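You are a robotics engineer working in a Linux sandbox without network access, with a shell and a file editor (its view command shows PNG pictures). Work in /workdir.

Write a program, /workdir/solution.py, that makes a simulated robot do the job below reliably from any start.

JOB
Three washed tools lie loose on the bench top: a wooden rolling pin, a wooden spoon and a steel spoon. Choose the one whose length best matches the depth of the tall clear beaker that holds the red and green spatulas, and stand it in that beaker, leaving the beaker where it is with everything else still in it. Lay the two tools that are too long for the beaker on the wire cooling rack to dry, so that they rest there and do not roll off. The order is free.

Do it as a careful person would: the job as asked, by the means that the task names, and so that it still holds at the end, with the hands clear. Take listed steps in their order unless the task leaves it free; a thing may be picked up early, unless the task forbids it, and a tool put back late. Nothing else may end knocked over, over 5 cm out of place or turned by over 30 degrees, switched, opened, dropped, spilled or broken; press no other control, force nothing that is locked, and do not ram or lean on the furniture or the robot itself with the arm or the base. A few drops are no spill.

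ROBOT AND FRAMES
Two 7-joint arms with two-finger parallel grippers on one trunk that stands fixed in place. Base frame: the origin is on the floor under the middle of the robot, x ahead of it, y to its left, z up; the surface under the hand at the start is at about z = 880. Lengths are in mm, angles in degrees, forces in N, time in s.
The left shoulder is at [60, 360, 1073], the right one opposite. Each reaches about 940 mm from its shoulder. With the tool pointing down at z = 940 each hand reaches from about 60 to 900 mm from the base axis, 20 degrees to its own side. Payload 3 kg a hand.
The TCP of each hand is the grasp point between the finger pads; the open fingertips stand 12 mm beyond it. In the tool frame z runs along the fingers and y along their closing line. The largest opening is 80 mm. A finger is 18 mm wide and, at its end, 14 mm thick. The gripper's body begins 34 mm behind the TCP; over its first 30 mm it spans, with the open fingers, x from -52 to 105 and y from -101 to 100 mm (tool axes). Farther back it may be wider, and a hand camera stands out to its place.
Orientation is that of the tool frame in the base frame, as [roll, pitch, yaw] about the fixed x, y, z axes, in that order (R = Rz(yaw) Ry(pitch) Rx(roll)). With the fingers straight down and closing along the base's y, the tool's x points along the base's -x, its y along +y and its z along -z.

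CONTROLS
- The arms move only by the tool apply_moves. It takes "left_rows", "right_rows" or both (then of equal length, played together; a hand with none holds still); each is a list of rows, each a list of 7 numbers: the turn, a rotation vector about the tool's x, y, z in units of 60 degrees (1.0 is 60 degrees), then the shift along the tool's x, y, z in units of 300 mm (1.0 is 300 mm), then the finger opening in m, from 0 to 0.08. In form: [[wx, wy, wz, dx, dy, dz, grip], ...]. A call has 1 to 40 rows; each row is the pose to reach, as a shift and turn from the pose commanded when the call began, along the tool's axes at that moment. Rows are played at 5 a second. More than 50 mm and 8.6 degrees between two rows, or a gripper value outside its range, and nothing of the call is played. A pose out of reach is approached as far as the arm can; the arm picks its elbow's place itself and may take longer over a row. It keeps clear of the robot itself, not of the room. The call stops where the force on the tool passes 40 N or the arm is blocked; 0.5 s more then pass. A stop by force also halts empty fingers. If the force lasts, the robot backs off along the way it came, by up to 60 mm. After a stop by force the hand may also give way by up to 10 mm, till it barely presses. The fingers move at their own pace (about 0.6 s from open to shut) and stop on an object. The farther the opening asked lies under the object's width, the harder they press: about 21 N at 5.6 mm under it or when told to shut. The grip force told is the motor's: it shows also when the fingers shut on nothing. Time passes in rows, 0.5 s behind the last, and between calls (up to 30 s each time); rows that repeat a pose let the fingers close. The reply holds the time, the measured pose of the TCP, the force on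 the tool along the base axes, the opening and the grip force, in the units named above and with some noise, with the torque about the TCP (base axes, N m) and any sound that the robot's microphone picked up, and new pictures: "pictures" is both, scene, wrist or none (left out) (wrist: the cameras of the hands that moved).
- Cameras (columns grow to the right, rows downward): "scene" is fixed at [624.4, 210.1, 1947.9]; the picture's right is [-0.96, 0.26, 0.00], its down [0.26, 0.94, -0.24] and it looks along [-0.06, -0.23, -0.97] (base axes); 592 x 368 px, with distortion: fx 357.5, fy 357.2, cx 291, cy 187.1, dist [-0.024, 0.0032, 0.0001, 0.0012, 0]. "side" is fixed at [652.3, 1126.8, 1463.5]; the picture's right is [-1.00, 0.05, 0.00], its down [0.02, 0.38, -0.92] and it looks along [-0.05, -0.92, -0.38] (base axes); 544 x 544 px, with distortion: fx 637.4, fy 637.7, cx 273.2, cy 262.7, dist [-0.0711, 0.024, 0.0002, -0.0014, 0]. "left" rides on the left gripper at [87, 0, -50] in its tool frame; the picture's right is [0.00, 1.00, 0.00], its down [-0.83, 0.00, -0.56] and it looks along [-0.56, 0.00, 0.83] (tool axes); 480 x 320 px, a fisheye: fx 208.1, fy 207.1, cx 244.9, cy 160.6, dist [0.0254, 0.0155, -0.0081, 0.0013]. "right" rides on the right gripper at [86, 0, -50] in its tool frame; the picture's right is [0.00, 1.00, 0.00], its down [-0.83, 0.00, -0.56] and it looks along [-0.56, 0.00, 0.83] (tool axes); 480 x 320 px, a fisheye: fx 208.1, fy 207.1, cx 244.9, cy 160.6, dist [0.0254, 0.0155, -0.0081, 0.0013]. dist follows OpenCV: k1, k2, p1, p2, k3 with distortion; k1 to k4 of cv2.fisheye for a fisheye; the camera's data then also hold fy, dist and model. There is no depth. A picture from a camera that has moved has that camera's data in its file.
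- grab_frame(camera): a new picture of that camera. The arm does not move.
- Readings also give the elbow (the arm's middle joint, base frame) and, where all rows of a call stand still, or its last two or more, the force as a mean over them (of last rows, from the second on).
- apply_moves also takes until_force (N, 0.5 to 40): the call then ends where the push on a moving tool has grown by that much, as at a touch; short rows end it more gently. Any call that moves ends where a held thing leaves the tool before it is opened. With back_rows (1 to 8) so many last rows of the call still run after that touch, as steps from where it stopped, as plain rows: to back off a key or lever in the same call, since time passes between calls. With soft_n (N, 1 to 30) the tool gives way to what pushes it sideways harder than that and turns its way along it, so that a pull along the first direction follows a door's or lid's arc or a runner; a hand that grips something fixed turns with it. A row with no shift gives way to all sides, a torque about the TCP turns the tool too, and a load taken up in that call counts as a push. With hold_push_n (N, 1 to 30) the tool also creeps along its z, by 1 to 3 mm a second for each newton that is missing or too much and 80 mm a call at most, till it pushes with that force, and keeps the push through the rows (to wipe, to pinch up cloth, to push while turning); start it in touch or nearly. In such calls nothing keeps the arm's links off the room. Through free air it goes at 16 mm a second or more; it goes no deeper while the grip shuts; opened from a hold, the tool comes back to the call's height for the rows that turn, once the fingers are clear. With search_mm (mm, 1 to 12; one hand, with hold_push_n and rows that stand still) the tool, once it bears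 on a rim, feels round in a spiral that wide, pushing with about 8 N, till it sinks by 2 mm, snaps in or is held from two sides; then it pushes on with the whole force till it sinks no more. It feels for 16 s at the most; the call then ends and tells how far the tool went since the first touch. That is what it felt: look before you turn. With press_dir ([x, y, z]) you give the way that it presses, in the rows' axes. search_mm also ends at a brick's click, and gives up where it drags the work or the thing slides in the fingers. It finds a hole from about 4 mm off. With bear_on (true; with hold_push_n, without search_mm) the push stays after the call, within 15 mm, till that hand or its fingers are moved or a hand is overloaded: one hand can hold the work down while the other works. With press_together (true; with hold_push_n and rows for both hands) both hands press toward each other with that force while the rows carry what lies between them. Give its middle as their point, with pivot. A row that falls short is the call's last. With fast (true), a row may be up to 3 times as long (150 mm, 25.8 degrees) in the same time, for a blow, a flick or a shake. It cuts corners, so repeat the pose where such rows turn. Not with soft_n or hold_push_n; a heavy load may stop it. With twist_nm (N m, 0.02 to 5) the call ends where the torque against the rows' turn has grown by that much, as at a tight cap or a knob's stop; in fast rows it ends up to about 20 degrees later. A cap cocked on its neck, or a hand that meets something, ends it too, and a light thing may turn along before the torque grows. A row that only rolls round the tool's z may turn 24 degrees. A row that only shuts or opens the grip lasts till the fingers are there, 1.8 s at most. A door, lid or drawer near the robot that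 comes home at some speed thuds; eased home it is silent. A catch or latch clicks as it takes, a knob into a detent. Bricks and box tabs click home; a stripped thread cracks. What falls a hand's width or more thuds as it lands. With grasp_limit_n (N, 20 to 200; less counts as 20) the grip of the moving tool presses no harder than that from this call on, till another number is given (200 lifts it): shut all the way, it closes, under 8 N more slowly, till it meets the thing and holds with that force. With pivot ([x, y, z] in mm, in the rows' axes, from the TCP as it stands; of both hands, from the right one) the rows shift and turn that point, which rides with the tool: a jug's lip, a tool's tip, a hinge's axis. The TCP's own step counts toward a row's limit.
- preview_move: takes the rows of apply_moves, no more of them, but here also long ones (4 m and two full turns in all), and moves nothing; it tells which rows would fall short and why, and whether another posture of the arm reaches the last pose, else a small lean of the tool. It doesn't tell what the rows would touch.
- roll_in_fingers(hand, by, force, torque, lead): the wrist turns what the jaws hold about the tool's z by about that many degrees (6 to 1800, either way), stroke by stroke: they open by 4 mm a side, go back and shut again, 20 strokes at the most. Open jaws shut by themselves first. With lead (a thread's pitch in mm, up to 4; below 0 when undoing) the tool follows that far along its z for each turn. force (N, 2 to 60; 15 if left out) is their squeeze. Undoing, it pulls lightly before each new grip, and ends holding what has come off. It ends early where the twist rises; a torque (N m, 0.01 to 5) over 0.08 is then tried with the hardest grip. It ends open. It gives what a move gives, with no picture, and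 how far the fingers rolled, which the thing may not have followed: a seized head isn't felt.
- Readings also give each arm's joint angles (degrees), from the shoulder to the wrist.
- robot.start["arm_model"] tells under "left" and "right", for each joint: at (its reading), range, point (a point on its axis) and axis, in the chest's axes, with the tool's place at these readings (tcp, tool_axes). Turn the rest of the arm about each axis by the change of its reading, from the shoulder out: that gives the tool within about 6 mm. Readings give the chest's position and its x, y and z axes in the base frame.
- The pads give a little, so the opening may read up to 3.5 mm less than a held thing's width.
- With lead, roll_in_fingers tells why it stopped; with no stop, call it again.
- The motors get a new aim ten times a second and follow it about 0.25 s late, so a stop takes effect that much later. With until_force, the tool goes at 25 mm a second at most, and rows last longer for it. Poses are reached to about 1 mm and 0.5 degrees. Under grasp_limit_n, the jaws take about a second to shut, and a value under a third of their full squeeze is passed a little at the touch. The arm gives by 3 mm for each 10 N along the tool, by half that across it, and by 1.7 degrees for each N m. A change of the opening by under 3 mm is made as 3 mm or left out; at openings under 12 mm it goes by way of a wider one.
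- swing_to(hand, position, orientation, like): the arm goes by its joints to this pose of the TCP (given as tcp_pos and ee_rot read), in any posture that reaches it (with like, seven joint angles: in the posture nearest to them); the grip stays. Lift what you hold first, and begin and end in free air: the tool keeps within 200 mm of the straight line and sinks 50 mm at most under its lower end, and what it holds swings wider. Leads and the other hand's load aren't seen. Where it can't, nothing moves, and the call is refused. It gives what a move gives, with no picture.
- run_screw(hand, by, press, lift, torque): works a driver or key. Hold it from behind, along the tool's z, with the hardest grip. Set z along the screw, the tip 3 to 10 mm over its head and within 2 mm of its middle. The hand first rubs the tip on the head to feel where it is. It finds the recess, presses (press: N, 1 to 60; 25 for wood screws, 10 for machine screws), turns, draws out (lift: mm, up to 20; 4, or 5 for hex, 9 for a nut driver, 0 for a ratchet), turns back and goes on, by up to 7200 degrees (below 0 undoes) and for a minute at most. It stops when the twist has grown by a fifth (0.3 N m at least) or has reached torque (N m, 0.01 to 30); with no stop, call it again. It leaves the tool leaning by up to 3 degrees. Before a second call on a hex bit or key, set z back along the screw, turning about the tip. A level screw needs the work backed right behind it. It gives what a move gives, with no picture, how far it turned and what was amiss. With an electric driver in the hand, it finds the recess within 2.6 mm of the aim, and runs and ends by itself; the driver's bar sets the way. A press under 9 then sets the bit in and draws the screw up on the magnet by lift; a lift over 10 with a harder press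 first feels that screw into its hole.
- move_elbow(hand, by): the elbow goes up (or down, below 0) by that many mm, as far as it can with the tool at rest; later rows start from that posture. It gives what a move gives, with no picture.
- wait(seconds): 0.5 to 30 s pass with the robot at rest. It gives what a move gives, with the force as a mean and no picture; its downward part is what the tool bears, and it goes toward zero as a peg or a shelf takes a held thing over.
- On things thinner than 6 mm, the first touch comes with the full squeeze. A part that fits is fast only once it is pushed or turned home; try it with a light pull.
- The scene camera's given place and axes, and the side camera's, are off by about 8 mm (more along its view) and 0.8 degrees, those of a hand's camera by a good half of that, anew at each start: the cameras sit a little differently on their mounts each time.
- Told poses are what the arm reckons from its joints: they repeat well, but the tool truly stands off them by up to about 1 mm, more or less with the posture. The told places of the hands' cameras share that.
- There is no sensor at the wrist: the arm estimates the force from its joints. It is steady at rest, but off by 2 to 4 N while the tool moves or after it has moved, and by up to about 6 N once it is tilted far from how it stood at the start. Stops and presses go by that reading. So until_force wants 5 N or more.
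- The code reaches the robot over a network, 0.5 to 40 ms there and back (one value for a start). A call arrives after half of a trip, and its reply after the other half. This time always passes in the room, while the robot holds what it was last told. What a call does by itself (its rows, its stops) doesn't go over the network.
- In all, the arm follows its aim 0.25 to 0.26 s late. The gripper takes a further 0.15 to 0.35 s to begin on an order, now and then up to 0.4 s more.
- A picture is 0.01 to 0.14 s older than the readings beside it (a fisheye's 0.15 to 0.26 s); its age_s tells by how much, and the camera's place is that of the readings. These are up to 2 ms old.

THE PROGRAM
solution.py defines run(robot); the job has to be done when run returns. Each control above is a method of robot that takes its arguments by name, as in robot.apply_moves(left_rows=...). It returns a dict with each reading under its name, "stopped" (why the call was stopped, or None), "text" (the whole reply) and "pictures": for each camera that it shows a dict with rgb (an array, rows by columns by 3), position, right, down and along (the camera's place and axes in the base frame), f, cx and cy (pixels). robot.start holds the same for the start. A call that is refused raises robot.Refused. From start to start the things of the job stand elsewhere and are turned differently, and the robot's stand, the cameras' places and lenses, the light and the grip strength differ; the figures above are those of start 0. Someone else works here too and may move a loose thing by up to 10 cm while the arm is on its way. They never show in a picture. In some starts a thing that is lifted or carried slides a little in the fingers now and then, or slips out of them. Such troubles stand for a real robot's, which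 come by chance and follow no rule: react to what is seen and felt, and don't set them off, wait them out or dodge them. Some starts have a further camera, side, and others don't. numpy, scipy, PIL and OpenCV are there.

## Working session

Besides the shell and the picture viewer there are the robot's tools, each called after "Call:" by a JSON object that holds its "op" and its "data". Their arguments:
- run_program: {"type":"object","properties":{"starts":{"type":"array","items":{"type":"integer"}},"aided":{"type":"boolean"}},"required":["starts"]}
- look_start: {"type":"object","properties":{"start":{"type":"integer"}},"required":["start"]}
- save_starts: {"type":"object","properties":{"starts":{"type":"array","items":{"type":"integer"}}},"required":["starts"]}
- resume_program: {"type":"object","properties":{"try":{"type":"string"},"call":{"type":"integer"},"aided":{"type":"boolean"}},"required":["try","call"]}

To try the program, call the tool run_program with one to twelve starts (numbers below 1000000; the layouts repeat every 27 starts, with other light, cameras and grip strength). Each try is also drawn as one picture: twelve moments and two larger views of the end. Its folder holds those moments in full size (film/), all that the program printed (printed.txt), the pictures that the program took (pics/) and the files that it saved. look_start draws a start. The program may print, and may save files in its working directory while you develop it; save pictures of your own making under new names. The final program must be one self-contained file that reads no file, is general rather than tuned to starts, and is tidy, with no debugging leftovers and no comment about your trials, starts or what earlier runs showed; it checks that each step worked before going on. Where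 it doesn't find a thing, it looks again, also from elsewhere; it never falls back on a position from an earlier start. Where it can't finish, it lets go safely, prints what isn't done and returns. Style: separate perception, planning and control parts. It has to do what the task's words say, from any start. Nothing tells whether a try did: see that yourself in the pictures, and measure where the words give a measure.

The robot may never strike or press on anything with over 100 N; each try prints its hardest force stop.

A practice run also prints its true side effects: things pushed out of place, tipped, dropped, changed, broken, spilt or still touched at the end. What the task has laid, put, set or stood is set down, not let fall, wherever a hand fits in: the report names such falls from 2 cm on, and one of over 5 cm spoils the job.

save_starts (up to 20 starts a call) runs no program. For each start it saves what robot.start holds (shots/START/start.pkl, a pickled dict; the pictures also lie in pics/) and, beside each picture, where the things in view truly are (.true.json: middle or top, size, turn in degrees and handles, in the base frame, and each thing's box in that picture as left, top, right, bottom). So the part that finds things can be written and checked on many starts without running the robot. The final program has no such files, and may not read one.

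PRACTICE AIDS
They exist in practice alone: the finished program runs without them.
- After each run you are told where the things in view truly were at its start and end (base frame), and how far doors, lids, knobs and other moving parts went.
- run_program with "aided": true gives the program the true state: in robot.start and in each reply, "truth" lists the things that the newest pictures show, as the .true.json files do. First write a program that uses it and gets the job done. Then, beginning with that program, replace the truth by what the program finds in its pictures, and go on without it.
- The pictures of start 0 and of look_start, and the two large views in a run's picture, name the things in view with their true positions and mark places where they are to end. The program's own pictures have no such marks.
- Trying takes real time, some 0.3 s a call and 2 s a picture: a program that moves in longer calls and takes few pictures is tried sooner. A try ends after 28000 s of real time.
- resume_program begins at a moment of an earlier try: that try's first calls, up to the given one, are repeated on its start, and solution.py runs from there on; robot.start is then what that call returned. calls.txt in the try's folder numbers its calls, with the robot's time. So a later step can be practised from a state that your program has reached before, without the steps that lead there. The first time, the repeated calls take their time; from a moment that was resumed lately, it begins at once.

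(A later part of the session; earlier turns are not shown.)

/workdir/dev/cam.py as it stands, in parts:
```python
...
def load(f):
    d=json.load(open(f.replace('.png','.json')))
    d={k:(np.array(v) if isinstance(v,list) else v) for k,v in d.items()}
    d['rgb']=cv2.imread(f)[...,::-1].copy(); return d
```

Call:
{"op": "run_program", "data": {"starts": [112,113,114,115,116,117,118,119,120,121,122,123], "aided": false}}

```text
start 112: the program ran to its end; ended at 281 s after 179 calls; force stops 0; side effects: none; picture: runs/025_start112/film.png
truly, at the start (base frame, mm): spoon middle [488.0, -36.0, 889.0], turned 112.0 degrees; beaker top [890.0, 353.0, 884.0], turned -90.0 degrees; rolling pin middle [474.0, -389.0, 908.0], turned -13.0 degrees; rack top [790.0, -70.0, 898.0], turned -90.0 degrees; wooden spoon middle [309.0, -11.0, 888.0], turned 112.0 degrees; raw croissant middle [686.0, 248.0, 908.0]; raw croissant middle [476.0, 264.0, 907.0]; raw croissant middle [573.0, 371.0, 908.0]; cooling rack middle [790.0, -70.0, 889.0], turned -90.0 degrees; spatula middle [866.0, 385.0, 1008.0], turned -60.0 degrees; large baking tray middle [487.0, 389.0, 893.0], turned 1.0 degrees; spatula middle [911.0, 320.0, 1008.0], turned 122.0 degrees; stiff baking liner middle [487.0, 389.0, 882.0], turned 1.0 degrees; tool beaker middle [890.0, 353.0, 966.0], turned -90.0 degrees; raw croissant middle [410.0, 394.0, 909.0]; bowl scraper middle [891.0, 352.0, 938.0], turned 32.0 degrees
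truly, at the end (base frame, mm): spoon middle [865.0, 342.0, 976.0], turned -2.0 degrees; beaker top [890.0, 353.0, 884.0], turned -90.0 degrees; rolling pin middle [799.0, -68.0, 926.0], turned 91.0 degrees; rack top [790.0, -70.0, 898.0], turned -90.0 degrees; wooden spoon middle [701.0, -71.0, 906.0], turned 89.0 degrees; cooling rack middle [790.0, -70.0, 889.0], turned -90.0 degrees; raw croissant middle [573.0, 371.0, 908.0]; raw croissant middle [503.0, 510.0, 907.0]; raw croissant middle [476.0, 264.0, 907.0]; large baking tray middle [487.0, 389.0, 893.0], turned 1.0 degrees; raw croissant middle [410.0, 394.0, 909.0]; stiff baking liner middle [487.0, 389.0, 882.0], turned 1.0 degrees; raw croissant middle [665.0, 514.0, 911.0]; raw croissant middle [686.0, 248.0, 908.0]; spatula middle [866.0, 385.0, 1008.0], turned -60.0 degrees
truly, parts that move: oven temperature dial turns from 0 (shut) to 260 (open) degrees: 0 at the start, 0 to 0 on the way, 0 at the end

start 113: the program ran to its end; ended at 279 s after 188 calls; force stops 0; side effects: none; picture: runs/025_start113/film.png
truly, at the start (base frame, mm): spoon middle [359.0, -226.0, 889.0], turned 6.0 degrees; beaker top [940.0, 253.0, 884.0], turned -90.0 degrees; rolling pin middle [577.0, -501.0, 908.0], turned -2.0 degrees; rack top [875.0, -223.0, 898.0], turned 98.0 degrees; wooden spoon middle [605.0, -233.0, 888.0], turned -91.0 degrees; raw croissant middle [526.0, 164.0, 907.0]; raw croissant middle [623.0, 271.0, 908.0]; raw croissant middle [736.0, 148.0, 908.0]; large baking tray middle [536.0, 289.0, 893.0], turned 1.0 degrees; raw croissant middle [460.0, 295.0, 909.0]; stiff baking liner middle [536.0, 289.0, 882.0], turned 1.0 degrees; raw croissant middle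 [553.0, 410.0, 907.0]; spatula middle [916.0, 285.0, 1008.0], turned -60.0 degrees; raw croissant middle [714.0, 414.0, 911.0]; spatula middle [961.0, 220.0, 1008.0], turned 122.0 degrees; tool beaker middle [940.0, 253.0, 966.0], turned -90.0 degrees
truly, at the end (base frame, mm): spoon middle [916.0, 245.0, 976.0], turned 2.0 degrees; beaker top [940.0, 253.0, 884.0], turned -90.0 degrees; rolling pin middle [886.0, -220.0, 926.0], turned 98.0 degrees; rack top [875.0, -223.0, 898.0], turned 98.0 degrees; wooden spoon middle [791.0, -236.0, 906.0], turned 98.0 degrees; raw croissant middle [623.0, 271.0, 908.0]; raw croissant middle [460.0, 295.0, 909.0]; raw croissant middle [526.0, 164.0, 907.0]; raw croissant middle [553.0, 410.0, 907.0]; large baking tray middle [536.0, 289.0, 893.0], turned 1.0 degrees; cooling rack middle [875.0, -223.0, 889.0], turned 98.0 degrees; stiff baking liner middle [536.0, 289.0, 882.0], turned 1.0 degrees; raw croissant middle [714.0, 414.0, 911.0]; raw croissant middle [736.0, 148.0, 908.0]
truly, parts that move: oven temperature dial turns from 0 (shut) to 260 (open) degrees: 0 at the start, 0 to 0 on the way, 0 at the end

start 114: the program ran to its end; ended at 1483 s after 571 calls; force stops 0; side effects: none; picture: runs/025_start114/film.png
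truly, at the start (base frame, mm): spoon middle [562.0, -113.0, 889.0], turned -112.0 degrees; beaker top [890.0, 253.0, 884.0], turned -90.0 degrees; rolling pin middle [436.0, -392.0, 908.0], turned -18.0 degrees; rack top [790.0, -170.0, 898.0], turned -90.0 degrees; wooden spoon middle [297.0, -113.0, 888.0], turned -117.0 degrees; raw croissant middle [476.0, 164.0, 907.0]; raw croissant middle [573.0, 271.0, 908.0]; raw croissant middle [410.0, 295.0, 909.0]; raw croissant middle [686.0, 148.0, 908.0]; large baking tray middle [486.0, 289.0, 893.0], turned 1.0 degrees; stiff baking liner middle [486.0, 289.0, 882.0], turned 1.0 degrees; raw croissant middle [503.0, 410.0, 907.0]
truly, at the end (base frame, mm): spoon middle [589.0, 87.0, 905.0], turned -48.0 degrees; beaker top [890.0, 253.0, 884.0], turned -90.0 degrees; rolling pin middle [798.0, -173.0, 926.0], turned 90.0 degrees; rack top [790.0, -170.0, 898.0], turned -90.0 degrees; wooden spoon middle [701.0, -174.0, 906.0], turned -90.0 degrees; raw croissant middle [573.0, 271.0, 908.0]; raw croissant middle [503.0, 410.0, 907.0]; raw croissant middle [476.0, 164.0, 907.0]; large baking tray middle [487.0, 289.0, 893.0], turned 1.0 degrees; raw croissant middle [410.0, 295.0, 909.0]; stiff baking liner middle [487.0, 289.0, 882.0], turned 1.0 degrees; raw croissant middle [664.0, 414.0, 911.0]; raw croissant middle [686.0, 148.0, 908.0]; spatula middle [866.0, 285.0, 1008.0], turned -60.0 degrees
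truly, parts that move: oven temperature dial turns from 0 (shut) to 260 (open) degrees: 0 at the start, 0 to 0 on the way, 0 at the end
Setback: stopped in row 7 (left hand): the held thing left the tool; the commanded pose is now the measured one
Setback: the fingers did not shut on the steel spoon
Setback: the fingers did not shut on the steel spoon
Setback: the wooden spoon is not where it seemed to be
Setback: stopped in row 4 (right hand): the held thing left the tool; the commanded pose is now the measured one
Setback: stopped in row 16 (right hand): the held thing left the tool; the commanded pose is now the measured one
Setback: the fingers did not shut on the steel spoon
Setback: no grasp on the steel spoon is in reach
Setback: no grasp on the steel spoon is in reach
Setback: stopped in row 10 (right hand): the held thing left the tool; the commanded pose is now the measured one
Setback: no grasp on the steel spoon is in reach
Setback: no grasp on the steel spoon is in reach
Setback: a tool is nowhere in view
Setback: no grasp on the steel spoon is in reach
Setback: no grasp on the steel spoon is in reach
Setback: no grasp on the steel spoon is in reach
Setback: no grasp on the steel spoon is in reach
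Not done: the steel spoon is not known to be in its place.

start 115: the program ran to its end; ended at 964 s after 411 calls; force stops 0; side effects: none; picture: runs/025_start115/film.png
truly, at the start (base frame, mm): spoon middle [450.0, -45.0, 889.0], turned -90.0 degrees; beaker top [890.0, 253.0, 884.0], turned -90.0 degrees; rolling pin middle [548.0, -395.0, 908.0], turned -98.0 degrees; rack top [846.0, -220.0, 898.0], turned -96.0 degrees; wooden spoon middle [336.0, -209.0, 888.0], turned 103.0 degrees; raw croissant middle [476.0, 164.0, 907.0]; raw croissant middle [573.0, 271.0, 908.0]; raw croissant middle [686.0, 148.0, 908.0]; large baking tray middle [487.0, 289.0, 893.0], turned 1.0 degrees; raw croissant middle [410.0, 294.0, 909.0]; stiff baking liner middle [487.0, 289.0, 882.0], turned 1.0 degrees; raw croissant middle [503.0, 410.0, 907.0]; spatula middle [866.0, 285.0, 1008.0], turned -60.0 degrees; raw croissant middle [665.0, 414.0, 911.0]; spatula middle [911.0, 220.0, 1008.0], turned 122.0 degrees; tool beaker middle [890.0, 253.0, 966.0], turned -90.0 degrees
truly, at the end (base frame, mm): spoon middle [636.0, 119.0, 905.0], turned -64.0 degrees; beaker top [890.0, 253.0, 884.0], turned -90.0 degrees; rolling pin middle [841.0, -218.0, 926.0], turned -96.0 degrees; rack top [843.0, -220.0, 898.0], turned -96.0 degrees; wooden spoon middle [750.0, -206.0, 906.0], turned 83.0 degrees; raw croissant middle [573.0, 271.0, 908.0]; raw croissant middle [476.0, 164.0, 907.0]; raw croissant middle [503.0, 410.0, 907.0]; large baking tray middle [487.0, 289.0, 893.0], turned 1.0 degrees; raw croissant middle [410.0, 294.0, 909.0]; stiff baking liner middle [487.0, 289.0, 882.0], turned 1.0 degrees; raw croissant middle [665.0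, 414.0, 911.0]; raw croissant middle [686.0, 148.0, 908.0]; spatula middle [866.0, 285.0, 1008.0], turned -60.0 degrees
truly, parts that move: oven temperature dial turns from 0 (shut) to 260 (open) degrees: 0 at the start, 0 to 0 on the way, 0 at the end
Setback: the steel spoon is not where it seemed to be
Setback: stopped in row 9 (left hand): the held thing left the tool; the commanded pose is now the measured one
Setback: stopped in row 8 (right hand): the held thing left the tool; the commanded pose is now the measured one
Setback: stopped in row 5 (right hand): the held thing left the tool; the commanded pose is now the measured one
Setback: no grasp on the steel spoon is in reach
Setback: a tool is nowhere in view
Setback: no grasp on the steel spoon is in reach
Setback: no grasp on the steel spoon is in reach
Setback: the steel spoon is not where it seemed to be
Setback: no grasp on the steel spoon is in reach
Setback: no grasp on the steel spoon is in reach
Not done: the steel spoon is not known to be in its place.

start 116: the program ran to its end; ended at 226 s after 145 calls; force stops 0; side effects: none; picture: runs/025_start116/film.png
truly, at the start (base frame, mm): spoon middle [600.0, -86.0, 889.0], turned -168.0 degrees; beaker top [940.0, 253.0, 884.0], turned -90.0 degrees; rolling pin middle [421.0, -417.0, 908.0], turned 24.0 degrees; rack top [840.0, -170.0, 898.0], turned -90.0 degrees; wooden spoon middle [450.0, -112.0, 888.0], turned -90.0 degrees; raw croissant middle [736.0, 148.0, 908.0]; raw croissant middle [623.0, 271.0, 908.0]; raw croissant middle [526.0, 164.0, 907.0]; large baking tray middle [536.0, 289.0, 893.0], turned 1.0 degrees; stiff baking liner middle [536.0, 289.0, 882.0], turned 1.0 degrees; raw croissant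 middle [460.0, 295.0, 909.0]; spatula middle [916.0, 285.0, 1008.0], turned -60.0 degrees; raw croissant middle [714.0, 414.0, 911.0]; raw croissant middle [553.0, 410.0, 907.0]; spatula middle [961.0, 220.0, 1008.0], turned 122.0 degrees; tool beaker middle [940.0, 253.0, 966.0], turned -90.0 degrees
truly, at the end (base frame, mm): spoon middle [920.0, 233.0, 977.0], turned 39.0 degrees; beaker top [940.0, 253.0, 884.0], turned -90.0 degrees; rolling pin middle [849.0, -174.0, 926.0], turned 89.0 degrees; rack top [837.0, -170.0, 898.0], turned -90.0 degrees; wooden spoon middle [762.0, -171.0, 906.0], turned -91.0 degrees; raw croissant middle [623.0, 271.0, 908.0]; cooling rack middle [837.0, -170.0, 889.0], turned -90.0 degrees; raw croissant middle [460.0, 295.0, 909.0]; raw croissant middle [526.0, 164.0, 907.0]; raw croissant middle [553.0, 410.0, 907.0]; large baking tray middle [536.0, 289.0, 893.0], turned 1.0 degrees; stiff baking liner middle [536.0, 289.0, 882.0], turned 1.0 degrees; raw croissant middle [714.0, 414.0, 911.0]; raw croissant middle [736.0, 148.0, 908.0]
truly, parts that move: oven temperature dial turns from 0 (shut) to 260 (open) degrees: 0 at the start, 0 to 0 on the way, 0 at the end

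start 117: the program ran to its end; ended at 230 s after 146 calls; force stops 0; side effects: none; picture: runs/025_start117/film.png
truly, at the start (base frame, mm): spoon middle [574.0, -130.0, 889.0], turned -166.0 degrees; beaker top [940.0, 203.0, 884.0], turned -90.0 degrees; rolling pin middle [543.0, -559.0, 908.0], turned -174.0 degrees; rack top [840.0, -220.0, 898.0], turned -90.0 degrees; wooden spoon middle [404.0, -159.0, 888.0], turned 80.0 degrees; raw croissant middle [526.0, 114.0, 907.0]; raw croissant middle [623.0, 221.0, 908.0]; raw croissant middle [736.0, 98.0, 908.0]; large baking tray middle [537.0, 239.0, 893.0], turned 1.0 degrees; stiff baking liner middle [537.0, 239.0, 882.0], turned 1.0 degrees; raw croissant middle [460.0, 244.0, 909.0]; raw croissant middle [553.0, 360.0, 907.0]; raw croissant middle [715.0, 364.0, 911.0]; spatula middle [916.0, 235.0, 1008.0], turned -60.0 degrees; spatula middle [961.0, 170.0, 1008.0], turned 122.0 degrees; tool beaker middle [940.0, 203.0, 966.0], turned -90.0 degrees
truly, at the end (base frame, mm): spoon middle [916.0, 181.0, 978.0], turned 45.0 degrees; beaker top [940.0, 203.0, 884.0], turned -90.0 degrees; rolling pin middle [847.0, -215.0, 926.0], turned -90.0 degrees; rack top [840.0, -220.0, 898.0], turned -90.0 degrees; wooden spoon middle [740.0, -215.0, 906.0], turned 91.0 degrees; raw croissant middle [623.0, 221.0, 908.0]; cooling rack middle [840.0, -220.0, 889.0], turned -90.0 degrees; raw croissant middle [460.0, 244.0, 909.0]; raw croissant middle [526.0, 114.0, 907.0]; large baking tray middle [537.0, 239.0, 893.0], turned 1.0 degrees; raw croissant middle [553.0, 360.0, 907.0]; stiff baking liner middle [537.0, 239.0, 882.0], turned 1.0 degrees; raw croissant middle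 [715.0, 364.0, 911.0]; raw croissant middle [736.0, 98.0, 908.0]

start 118: the program ran to its end; ended at 240 s after 142 calls; force stops 0; side effects: none; picture: runs/025_start118/film.png
truly, at the start (base frame, mm): spoon middle [400.0, -50.0, 889.0], turned 161.0 degrees; beaker top [890.0, 253.0, 884.0], turned -90.0 degrees; rolling pin middle [455.0, -353.0, 908.0], turned -90.0 degrees; rack top [758.0, -204.0, 898.0], turned 161.0 degrees; wooden spoon middle [235.0, -178.0, 888.0], turned -84.0 degrees; raw croissant middle [476.0, 164.0, 907.0]; raw croissant middle [573.0, 271.0, 908.0]; raw croissant middle [686.0, 148.0, 908.0]; raw croissant middle [410.0, 295.0, 909.0]; large baking tray middle [486.0, 289.0, 893.0], turned 1.0 degrees; stiff baking liner middle [486.0, 289.0, 882.0], turned 1.0 degrees; cooling rack middle [758.0, -204.0, 889.0], turned 161.0 degrees; raw croissant middle [503.0, 410.0, 907.0]
truly, at the end (base frame, mm): spoon middle [866.0, 245.0, 976.0], turned -5.0 degrees; beaker top [890.0, 253.0, 884.0], turned -90.0 degrees; rolling pin middle [760.0, -205.0, 926.0], turned 161.0 degrees; rack top [757.0, -208.0, 898.0], turned 161.0 degrees; wooden spoon middle [726.0, -278.0, 906.0], turned 160.0 degrees; cooling rack middle [757.0, -208.0, 889.0], turned 161.0 degrees; raw croissant middle [573.0, 271.0, 908.0]; raw croissant middle [476.0, 164.0, 907.0]; raw croissant middle [503.0, 410.0, 907.0]; large baking tray middle [486.0, 289.0, 893.0], turned 1.0 degrees; raw croissant middle [410.0, 295.0, 909.0]; stiff baking liner middle [486.0, 289.0, 882.0], turned 1.0 degrees; raw croissant middle [664.0, 414.0, 911.0]; raw croissant middle [686.0, 148.0, 908.0]; spatula middle [866.0, 285.0,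 1008.0], turned -59.0 degrees
truly, parts that move: oven temperature dial turns from 0 (shut) to 260 (open) degrees: 0 at the start, 0 to 0 on the way, 0 at the end

start 119: the program ran to its end; ended at 295 s after 188 calls; force stops 0; side effects: none; picture: runs/025_start119/film.png
truly, at the start (base frame, mm): spoon middle [569.0, -182.0, 889.0], turned -94.0 degrees; beaker top [890.0, 303.0, 884.0], turned -90.0 degrees; rolling pin middle [485.0, -311.0, 908.0], turned 92.0 degrees; rack top [782.0, -164.0, 898.0], turned 95.0 degrees; wooden spoon middle [264.0, -257.0, 888.0], turned 68.0 degrees; raw croissant middle [686.0, 198.0, 908.0]; raw croissant middle [476.0, 214.0, 907.0]; raw croissant middle [573.0, 321.0, 908.0]; spatula middle [866.0, 335.0, 1008.0], turned -60.0 degrees; spatula middle [911.0, 270.0, 1008.0], turned 122.0 degrees; large baking tray middle [486.0, 339.0, 893.0], turned 1.0 degrees; stiff baking liner middle [486.0, 339.0, 882.0], turned 1.0 degrees; tool beaker middle [890.0, 303.0, 966.0], turned -90.0 degrees; raw croissant middle [410.0, 345.0, 909.0]; bowl scraper middle [891.0, 302.0, 938.0], turned 32.0 degrees
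truly, at the end (base frame, mm): spoon middle [869.0, 283.0, 977.0], turned 37.0 degrees; beaker top [890.0, 303.0, 884.0], turned -90.0 degrees; rolling pin middle [793.0, -163.0, 926.0], turned 96.0 degrees; rack top [781.0, -165.0, 898.0], turned 95.0 degrees; wooden spoon middle [706.0, -176.0, 906.0], turned -85.0 degrees; cooling rack middle [781.0, -165.0, 889.0], turned 95.0 degrees; raw croissant middle [573.0, 321.0, 908.0]; raw croissant middle [503.0, 460.0, 907.0]; raw croissant middle [476.0, 214.0, 907.0]; large baking tray middle [486.0, 339.0, 893.0], turned 1.0 degrees; raw croissant middle [410.0, 345.0, 909.0]; stiff baking liner middle [486.0, 339.0, 882.0], turned 1.0 degrees; raw croissant middle [664.0, 464.0, 911.0]; raw croissant middle [686.0, 198.0, 908.0]; spatula middle [866.0, 335.0, 1008.0], turned -60.0 degrees
truly, parts that move: oven temperature dial turns from 0 (shut) to 260 (open) degrees: 0 at the start, 0 to 0 on the way, 0 at the end

start 120: the program ran to its end; ended at 368 s after 229 calls; force stops 0; side effects: none; picture: runs/025_start120/film.png
truly, at the start (base frame, mm): spoon middle [303.0, -86.0, 889.0], turned 68.0 degrees; beaker top [890.0, 353.0, 884.0], turned -90.0 degrees; rolling pin middle [407.0, -371.0, 908.0], turned 3.0 degrees; rack top [732.0, -61.0, 898.0], turned 156.0 degrees; wooden spoon middle [400.0, -13.0, 888.0], turned -90.0 degrees; raw croissant middle [686.0, 248.0, 908.0]; raw croissant middle [476.0, 264.0, 907.0]; cooling rack middle [732.0, -61.0, 889.0], turned 156.0 degrees; raw croissant middle [573.0, 371.0, 908.0]; spatula middle [866.0, 385.0, 1008.0], turned -60.0 degrees; spatula middle [911.0, 320.0, 1008.0], turned 122.0 degrees; tool beaker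 middle [890.0, 353.0, 966.0], turned -90.0 degrees; large baking tray middle [487.0, 389.0, 893.0], turned 1.0 degrees; stiff baking liner middle [487.0, 389.0, 882.0], turned 1.0 degrees; bowl scraper middle [891.0, 352.0, 938.0], turned 32.0 degrees; raw croissant middle [410.0, 394.0, 909.0]
truly, at the end (base frame, mm): spoon middle [869.0, 331.0, 977.0], turned 44.0 degrees; beaker top [890.0, 353.0, 884.0], turned -90.0 degrees; rolling pin middle [738.0, -52.0, 926.0], turned -24.0 degrees; rack top [732.0, -61.0, 898.0], turned 156.0 degrees; wooden spoon middle [699.0, -130.0, 906.0], turned 156.0 degrees; cooling rack middle [732.0, -61.0, 889.0], turned 156.0 degrees; raw croissant middle [573.0, 371.0, 908.0]; raw croissant middle [476.0, 264.0, 907.0]; raw croissant middle [503.0, 510.0, 907.0]; large baking tray middle [487.0, 389.0, 893.0], turned 1.0 degrees; raw croissant middle [410.0, 394.0, 909.0]; stiff baking liner middle [487.0, 389.0, 882.0], turned 1.0 degrees; raw croissant middle [665.0, 514.0, 911.0]; raw croissant middle [686.0, 248.0, 908.0]; spatula middle [866.0, 385.0, 1008.0], turned -60.0 degrees
truly, parts that move: oven temperature dial turns from 0 (shut) to 260 (open) degrees: 0 at the start, 0 to 0 on the way, 0 at the end
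Setback: the wooden spoon is not where it seemed to be

start 121: the program ran to its end; ended at 228 s after 146 calls; force stops 0; side effects: none; picture: runs/025_start121/film.png
truly, at the start (base frame, mm): spoon middle [546.0, -194.0, 889.0], turned -93.0 degrees; beaker top [890.0, 203.0, 884.0], turned -90.0 degrees; rolling pin middle [386.0, -473.0, 908.0], turned -158.0 degrees; rack top [814.0, -233.0, 898.0], turned -89.0 degrees; wooden spoon middle [380.0, -194.0, 888.0], turned 64.0 degrees; raw croissant middle [476.0, 114.0, 907.0]; raw croissant middle [686.0, 98.0, 908.0]; raw croissant middle [573.0, 221.0, 908.0]; large baking tray middle [487.0, 239.0, 893.0], turned 1.0 degrees; stiff baking liner middle [487.0, 239.0, 882.0], turned 1.0 degrees; raw croissant middle [410.0, 244.0, 909.0]; raw croissant middle [503.0, 360.0, 907.0]; spatula middle [866.0, 235.0, 1008.0], turned -60.0 degrees; spatula middle [911.0, 170.0, 1008.0], turned 122.0 degrees; raw croissant middle [665.0, 364.0, 911.0]; tool beaker middle [890.0, 203.0, 966.0], turned -90.0 degrees
truly, at the end (base frame, mm): spoon middle [870.0, 181.0, 977.0], turned 43.0 degrees; beaker top [890.0, 203.0, 884.0], turned -90.0 degrees; rolling pin middle [818.0, -228.0, 926.0], turned -89.0 degrees; rack top [814.0, -233.0, 898.0], turned -89.0 degrees; wooden spoon middle [721.0, -227.0, 906.0], turned 90.0 degrees; raw croissant middle [573.0, 221.0, 908.0]; cooling rack middle [814.0, -233.0, 889.0], turned -89.0 degrees; raw croissant middle [476.0, 114.0, 907.0]; large baking tray middle [487.0, 239.0, 893.0], turned 1.0 degrees; raw croissant middle [503.0, 360.0, 907.0]; raw croissant middle [410.0, 244.0, 909.0]; stiff baking liner middle [487.0, 239.0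, 882.0], turned 1.0 degrees; raw croissant middle [686.0, 98.0, 908.0]; raw croissant middle [665.0, 364.0, 911.0]; spatula middle [866.0, 235.0, 1008.0], turned -60.0 degrees
truly, parts that move: oven temperature dial turns from 0 (shut) to 260 (open) degrees: 0 at the start, 0 to 0 on the way, 0 at the end

start 122: the program ran to its end; ended at 220 s after 141 calls; force stops 0; side effects: none; picture: runs/025_start122/film.png
truly, at the start (base frame, mm): spoon middle [286.0, -113.0, 889.0], turned -58.0 degrees; beaker top [890.0, 253.0, 884.0], turned -90.0 degrees; rolling pin middle [455.0, -353.0, 908.0], turned -90.0 degrees; rack top [739.0, -321.0, 898.0], turned 4.0 degrees; wooden spoon middle [400.0, -113.0, 888.0], turned -90.0 degrees; raw croissant middle [476.0, 164.0, 907.0]; raw croissant middle [686.0, 148.0, 908.0]; raw croissant middle [573.0, 271.0, 908.0]; cooling rack middle [739.0, -321.0, 889.0], turned 4.0 degrees; large baking tray middle [487.0, 289.0, 893.0], turned 1.0 degrees; stiff baking liner middle [487.0, 289.0, 882.0], turned 1.0 degrees; raw croissant middle [410.0, 294.0, 909.0]; spatula middle [866.0, 285.0, 1008.0], turned -60.0 degrees; spatula middle [911.0, 220.0, 1008.0], turned 122.0 degrees
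truly, at the end (base frame, mm): spoon middle [867.0, 248.0, 975.0], turned -18.0 degrees; beaker top [890.0, 253.0, 884.0], turned -90.0 degrees; rolling pin middle [737.0, -333.0, 926.0], turned -176.0 degrees; rack top [739.0, -321.0, 898.0], turned 4.0 degrees; wooden spoon middle [724.0, -232.0, 906.0], turned 4.0 degrees; cooling rack middle [739.0, -321.0, 889.0], turned 4.0 degrees; raw croissant middle [573.0, 271.0, 908.0]; raw croissant middle [503.0, 410.0, 907.0]; raw croissant middle [476.0, 164.0, 907.0]; large baking tray middle [487.0, 289.0, 893.0], turned 1.0 degrees; raw croissant middle [410.0, 294.0, 909.0]; stiff baking liner middle [487.0, 289.0, 882.0], turned 1.0 degrees; raw croissant middle [665.0, 414.0, 911.0]; raw croissant middle [686.0, 148.0, 908.0]; spatula middle [866.0, 285.0, 1008.0], turned -59.0 degrees

start 123: the program ran to its end; ended at 231 s after 142 calls; force stops 0; side effects: none; picture: runs/025_start123/film.png
truly, at the start (base frame, mm): spoon middle [532.0, -11.0, 889.0], turned -40.0 degrees; beaker top [890.0, 353.0, 884.0], turned -90.0 degrees; rolling pin middle [421.0, -314.0, 908.0], turned -15.0 degrees; rack top [790.0, -70.0, 898.0], turned -90.0 degrees; wooden spoon middle [371.0, -66.0, 888.0], turned -77.0 degrees; raw croissant middle [476.0, 264.0, 907.0]; raw croissant middle [573.0, 371.0, 908.0]; raw croissant middle [686.0, 248.0, 908.0]; large baking tray middle [486.0, 389.0, 893.0], turned 1.0 degrees; stiff baking liner middle [486.0, 389.0, 882.0], turned 1.0 degrees; raw croissant middle [410.0, 395.0, 909.0]; raw croissant middle [503.0, 510.0, 907.0]; cooling rack middle [790.0, -70.0, 889.0], turned -90.0 degrees; raw croissant middle [664.0, 514.0, 911.0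]; spatula middle [866.0, 385.0, 1008.0], turned -60.0 degrees; spatula middle [911.0, 320.0, 1008.0], turned 122.0 degrees
truly, at the end (base frame, mm): spoon middle [866.0, 353.0, 975.0], turned -35.0 degrees; beaker top [890.0, 353.0, 884.0], turned -90.0 degrees; rolling pin middle [802.0, -66.0, 926.0], turned 90.0 degrees; rack top [790.0, -70.0, 898.0], turned -90.0 degrees; wooden spoon middle [705.0, -71.0, 906.0], turned -90.0 degrees; cooling rack middle [790.0, -70.0, 889.0], turned -90.0 degrees; raw croissant middle [573.0, 371.0, 908.0]; raw croissant middle [476.0, 264.0, 907.0]; raw croissant middle [503.0, 510.0, 907.0]; large baking tray middle [486.0, 389.0, 893.0], turned 1.0 degrees; raw croissant middle [410.0, 395.0, 909.0]; stiff baking liner middle [486.0, 389.0, 882.0], turned 1.0 degrees; raw croissant middle [664.0, 514.0, 911.0]; raw croissant middle [686.0, 248.0, 908.0]; spatula middle [866.0, 385.0, 1008.0], turned -60.0 degrees
truly, parts that move: oven temperature dial turns from 0 (shut) to 260 (open) degrees: 0 at the start, 0 to 0 on the way, 0 at the end
```

```bash
cd /workdir; for r in 114 115; do grep -n "left the tool" runs/025_start$r/calls.txt | head -2 | cut -c1-200; ls runs/025_start$r/pics/*left.png | sed 's/.*\///; s/_left.png//' | tr '\n' ' '; echo; done; sed -n 60,75p runs/025_start114/calls.txt | cut -c1-150; cat dev/drop.py; cat dev/mont.py
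```

```text
000 002 004 007 009 011 013 016 021 047 065 108 149 201 249 294 338 373 391 411 454 503 521 540 558 577 595 614 
000 002 004 007 009 011 014 016 021 053 079 097 149 193 246 305 324 344 362 395 427 446 
60 94.1 s grab_frame
61 100.6 s apply_moves
62 100.6 s grab_frame
63 108.6 s apply_moves
64 108.6 s grab_frame
65 116.6 s apply_moves
66 116.6 s grab_frame
67 129.7 s preview_move
68 129.7 s preview_move
69 129.7 s preview_move
70 134.0 s apply_moves
71 134.1 s grab_frame
72 134.2 s preview_move
73 134.3 s preview_move
74 135.8 s apply_moves
75 135.8 s grab_frame


DROPS=[0.28,0.12,0.42]; _DR={'n':0}; CHEAT=False
def _true_steel(scene):
    t=TRUTH['spoon']; return resting(STEEL_SPOON,Place(np.array([*t['centre'][:2],880.]),t['yaw'],score=1.0),scene.bearers)
_ho=Job.hand_over
def _hand_over(s,g):
    _ho(s,g)
    if DROPS:
        a=s.left; a.move(a.pose.toward(beaker_views(s.scene.beaker)[1],DROPS.pop(0))); a.grip(44.0); _DR['n']+=1
        _say('DROP',_r(a.at)); raise Setback('test drop at %s'%_r(a.at))
Job.hand_over=_hand_over
if CHEAT:
    _tl=Eyes.tools
    def _tools(s,views,wanted):
        if len(s.done)<2: return _tl(s,views,wanted)
        if len(views)<8: return False
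        r=_tl(s,views[:3],[t for t in wanted if t.wooden])
        if STEEL_SPOON in wanted: s.scene.tools[STEEL_SPOON]=_true_steel(s.scene); _say('TRUE',TRUTH['spoon'])
        return True
    Eyes.tools=_tools
    _tk=Eyes.track
    def _track(s,t,v):
        r=_tk(s,t,v)
        if t is STEEL_SPOON and _DR['n']: s.scene.tools[t]=_true_steel(s.scene); return 0.0
        return r
    Eyes.track=_track
    _ji=Job.__init__
    def _init(s,r): _ji(s,r); s.eyes.done=s.laid
    Job.__init__=_init
Job.PATIENCE=5
_wt=Job.waiting
Job.waiting=lambda s:[] if s.standing else _wt(s)
import sys,cv2,numpy as np
def montage(ims,cols,labels=None):
    h=max(i.shape[0] for i in ims); w=max(i.shape[1] for i in ims)
    rows=(len(ims)+cols-1)//cols
    M=np.zeros((rows*h,cols*w,3),np.uint8)
    for k,i in enumerate(ims):
        r,c=divmod(k,cols)
        if i.ndim==2: i=cv2.cvtColor(i,cv2.COLOR_GRAY2BGR)
        M[r*h:r*h+i.shape[0],c*w:c*w+i.shape[1]]=i
        if labels: cv2.putText(M,str(labels[k]),(c*w+4,r*h+16),0,0.55,(0,255,0),2)
    return M
if __name__=='__main__':
    out=sys.argv[1]; cols=int(sys.argv[2]); sc=float(sys.argv[3])
    ims=[cv2.resize(cv2.imread(f),None,fx=sc,fy=sc,interpolation=cv2.INTER_CUBIC if sc>1 else cv2.INTER_AREA) for f in sys.argv[4:]]
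    cv2.imwrite(out,montage(ims,cols,['/'.join(f.split('/')[-3::2]) for f in sys.argv[4:]]))
```

```bash
cd /workdir; python3 dev/mont.py /tmp/m.png 2 1.7 runs/025_start114/pics/021_left.png runs/025_start114/pics/065_*.png runs/025_start114/pics/108_left.png runs/025_start115/pics/097_left.png; ls runs/025_start114/pics/ | grep -E "^0[4-7].*png" | tr '\n' ' '; python3 - <<'E'
import pickle,glob
f=glob.glob('/workdir/shots/*/start.pkl')[0]; s=pickle.load(open(f,'rb'))
for side in('left','right'): print(side,[ (j['range']) for j in (s['arm_model'][side]['joints'] if 'joints' in s['arm_model'][side] else [])])
import json
t=json.load(open(glob.glob('/workdir/shots/0/pics/*scene.true.json')[0]))
for x in (t if isinstance(t,list) else t['things']):
    if 'croiss' in x['name'] or 'tray' in x['name'] or 'liner' in x['name']: print({k:v for k,v in x.items() if k not in('box',)})
E
```

```text
047_left.png 065_left.png 066_right.png 068_right.png 071_right.png 074_right.png 077_right.png left []
right []
{'name': 'raw croissant', 'centre': [686.0, 148.0, 908.0], 'corners': [[751.0, 134.0, 893.0], [676.0, 192.0, 905.0], [631.0, 145.0, 894.0], [684.0, 111.0, 908.0]], 'top_z': 950.0}
{'name': 'raw croissant', 'centre': [573.0, 271.0, 908.0], 'corners': [[621.0, 283.0, 893.0], [556.0, 310.0, 905.0], [523.0, 251.0, 900.0], [573.0, 234.0, 903.0]], 'top_z': 946.0}
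{'name': 'raw croissant', 'centre': [476.0, 164.0, 907.0], 'corners': [[531.0, 169.0, 896.0], [466.0, 205.0, 903.0], [426.0, 148.0, 898.0], [504.0, 135.0, 902.0]], 'top_z': 942.0}
{'name': 'large baking tray', 'centre': [486.0, 289.0, 893.0], 'size': [654.0, 451.0, 25.0], 'yaw': 1.0, 'tilt': 0, 'foot_top_z': [880.0, 905.0]}
{'name': 'stiff baking liner', 'centre': [486.0, 289.0, 882.0], 'size': [619.0, 416.0, 1.0], 'yaw': 1.0, 'tilt': 0, 'foot_top_z': [881.0, 882.0]}
{'name': 'raw croissant', 'centre': [410.0, 295.0, 909.0], 'corners': [[465.0, 316.0, 897.0], [385.0, 331.0, 906.0], [359.0, 266.0, 888.0], [432.0, 264.0, 905.0]], 'top_z': 946.0}
{'name': 'raw croissant', 'centre': [664.0, 414.0, 911.0], 'corners': [[733.0, 424.0, 898.0], [645.0, 456.0, 908.0], [611.0, 396.0, 893.0], [662.0, 375.0, 909.0]], 'top_z': 953.0}
{'name': 'raw croissant', 'centre': [503.0, 410.0, 907.0], 'corners': [[559.0, 432.0, 892.0], [486.0, 448.0, 907.0], [453.0, 375.0, 892.0], [511.0, 374.0, 914.0]], 'top_z': 947.0}
```

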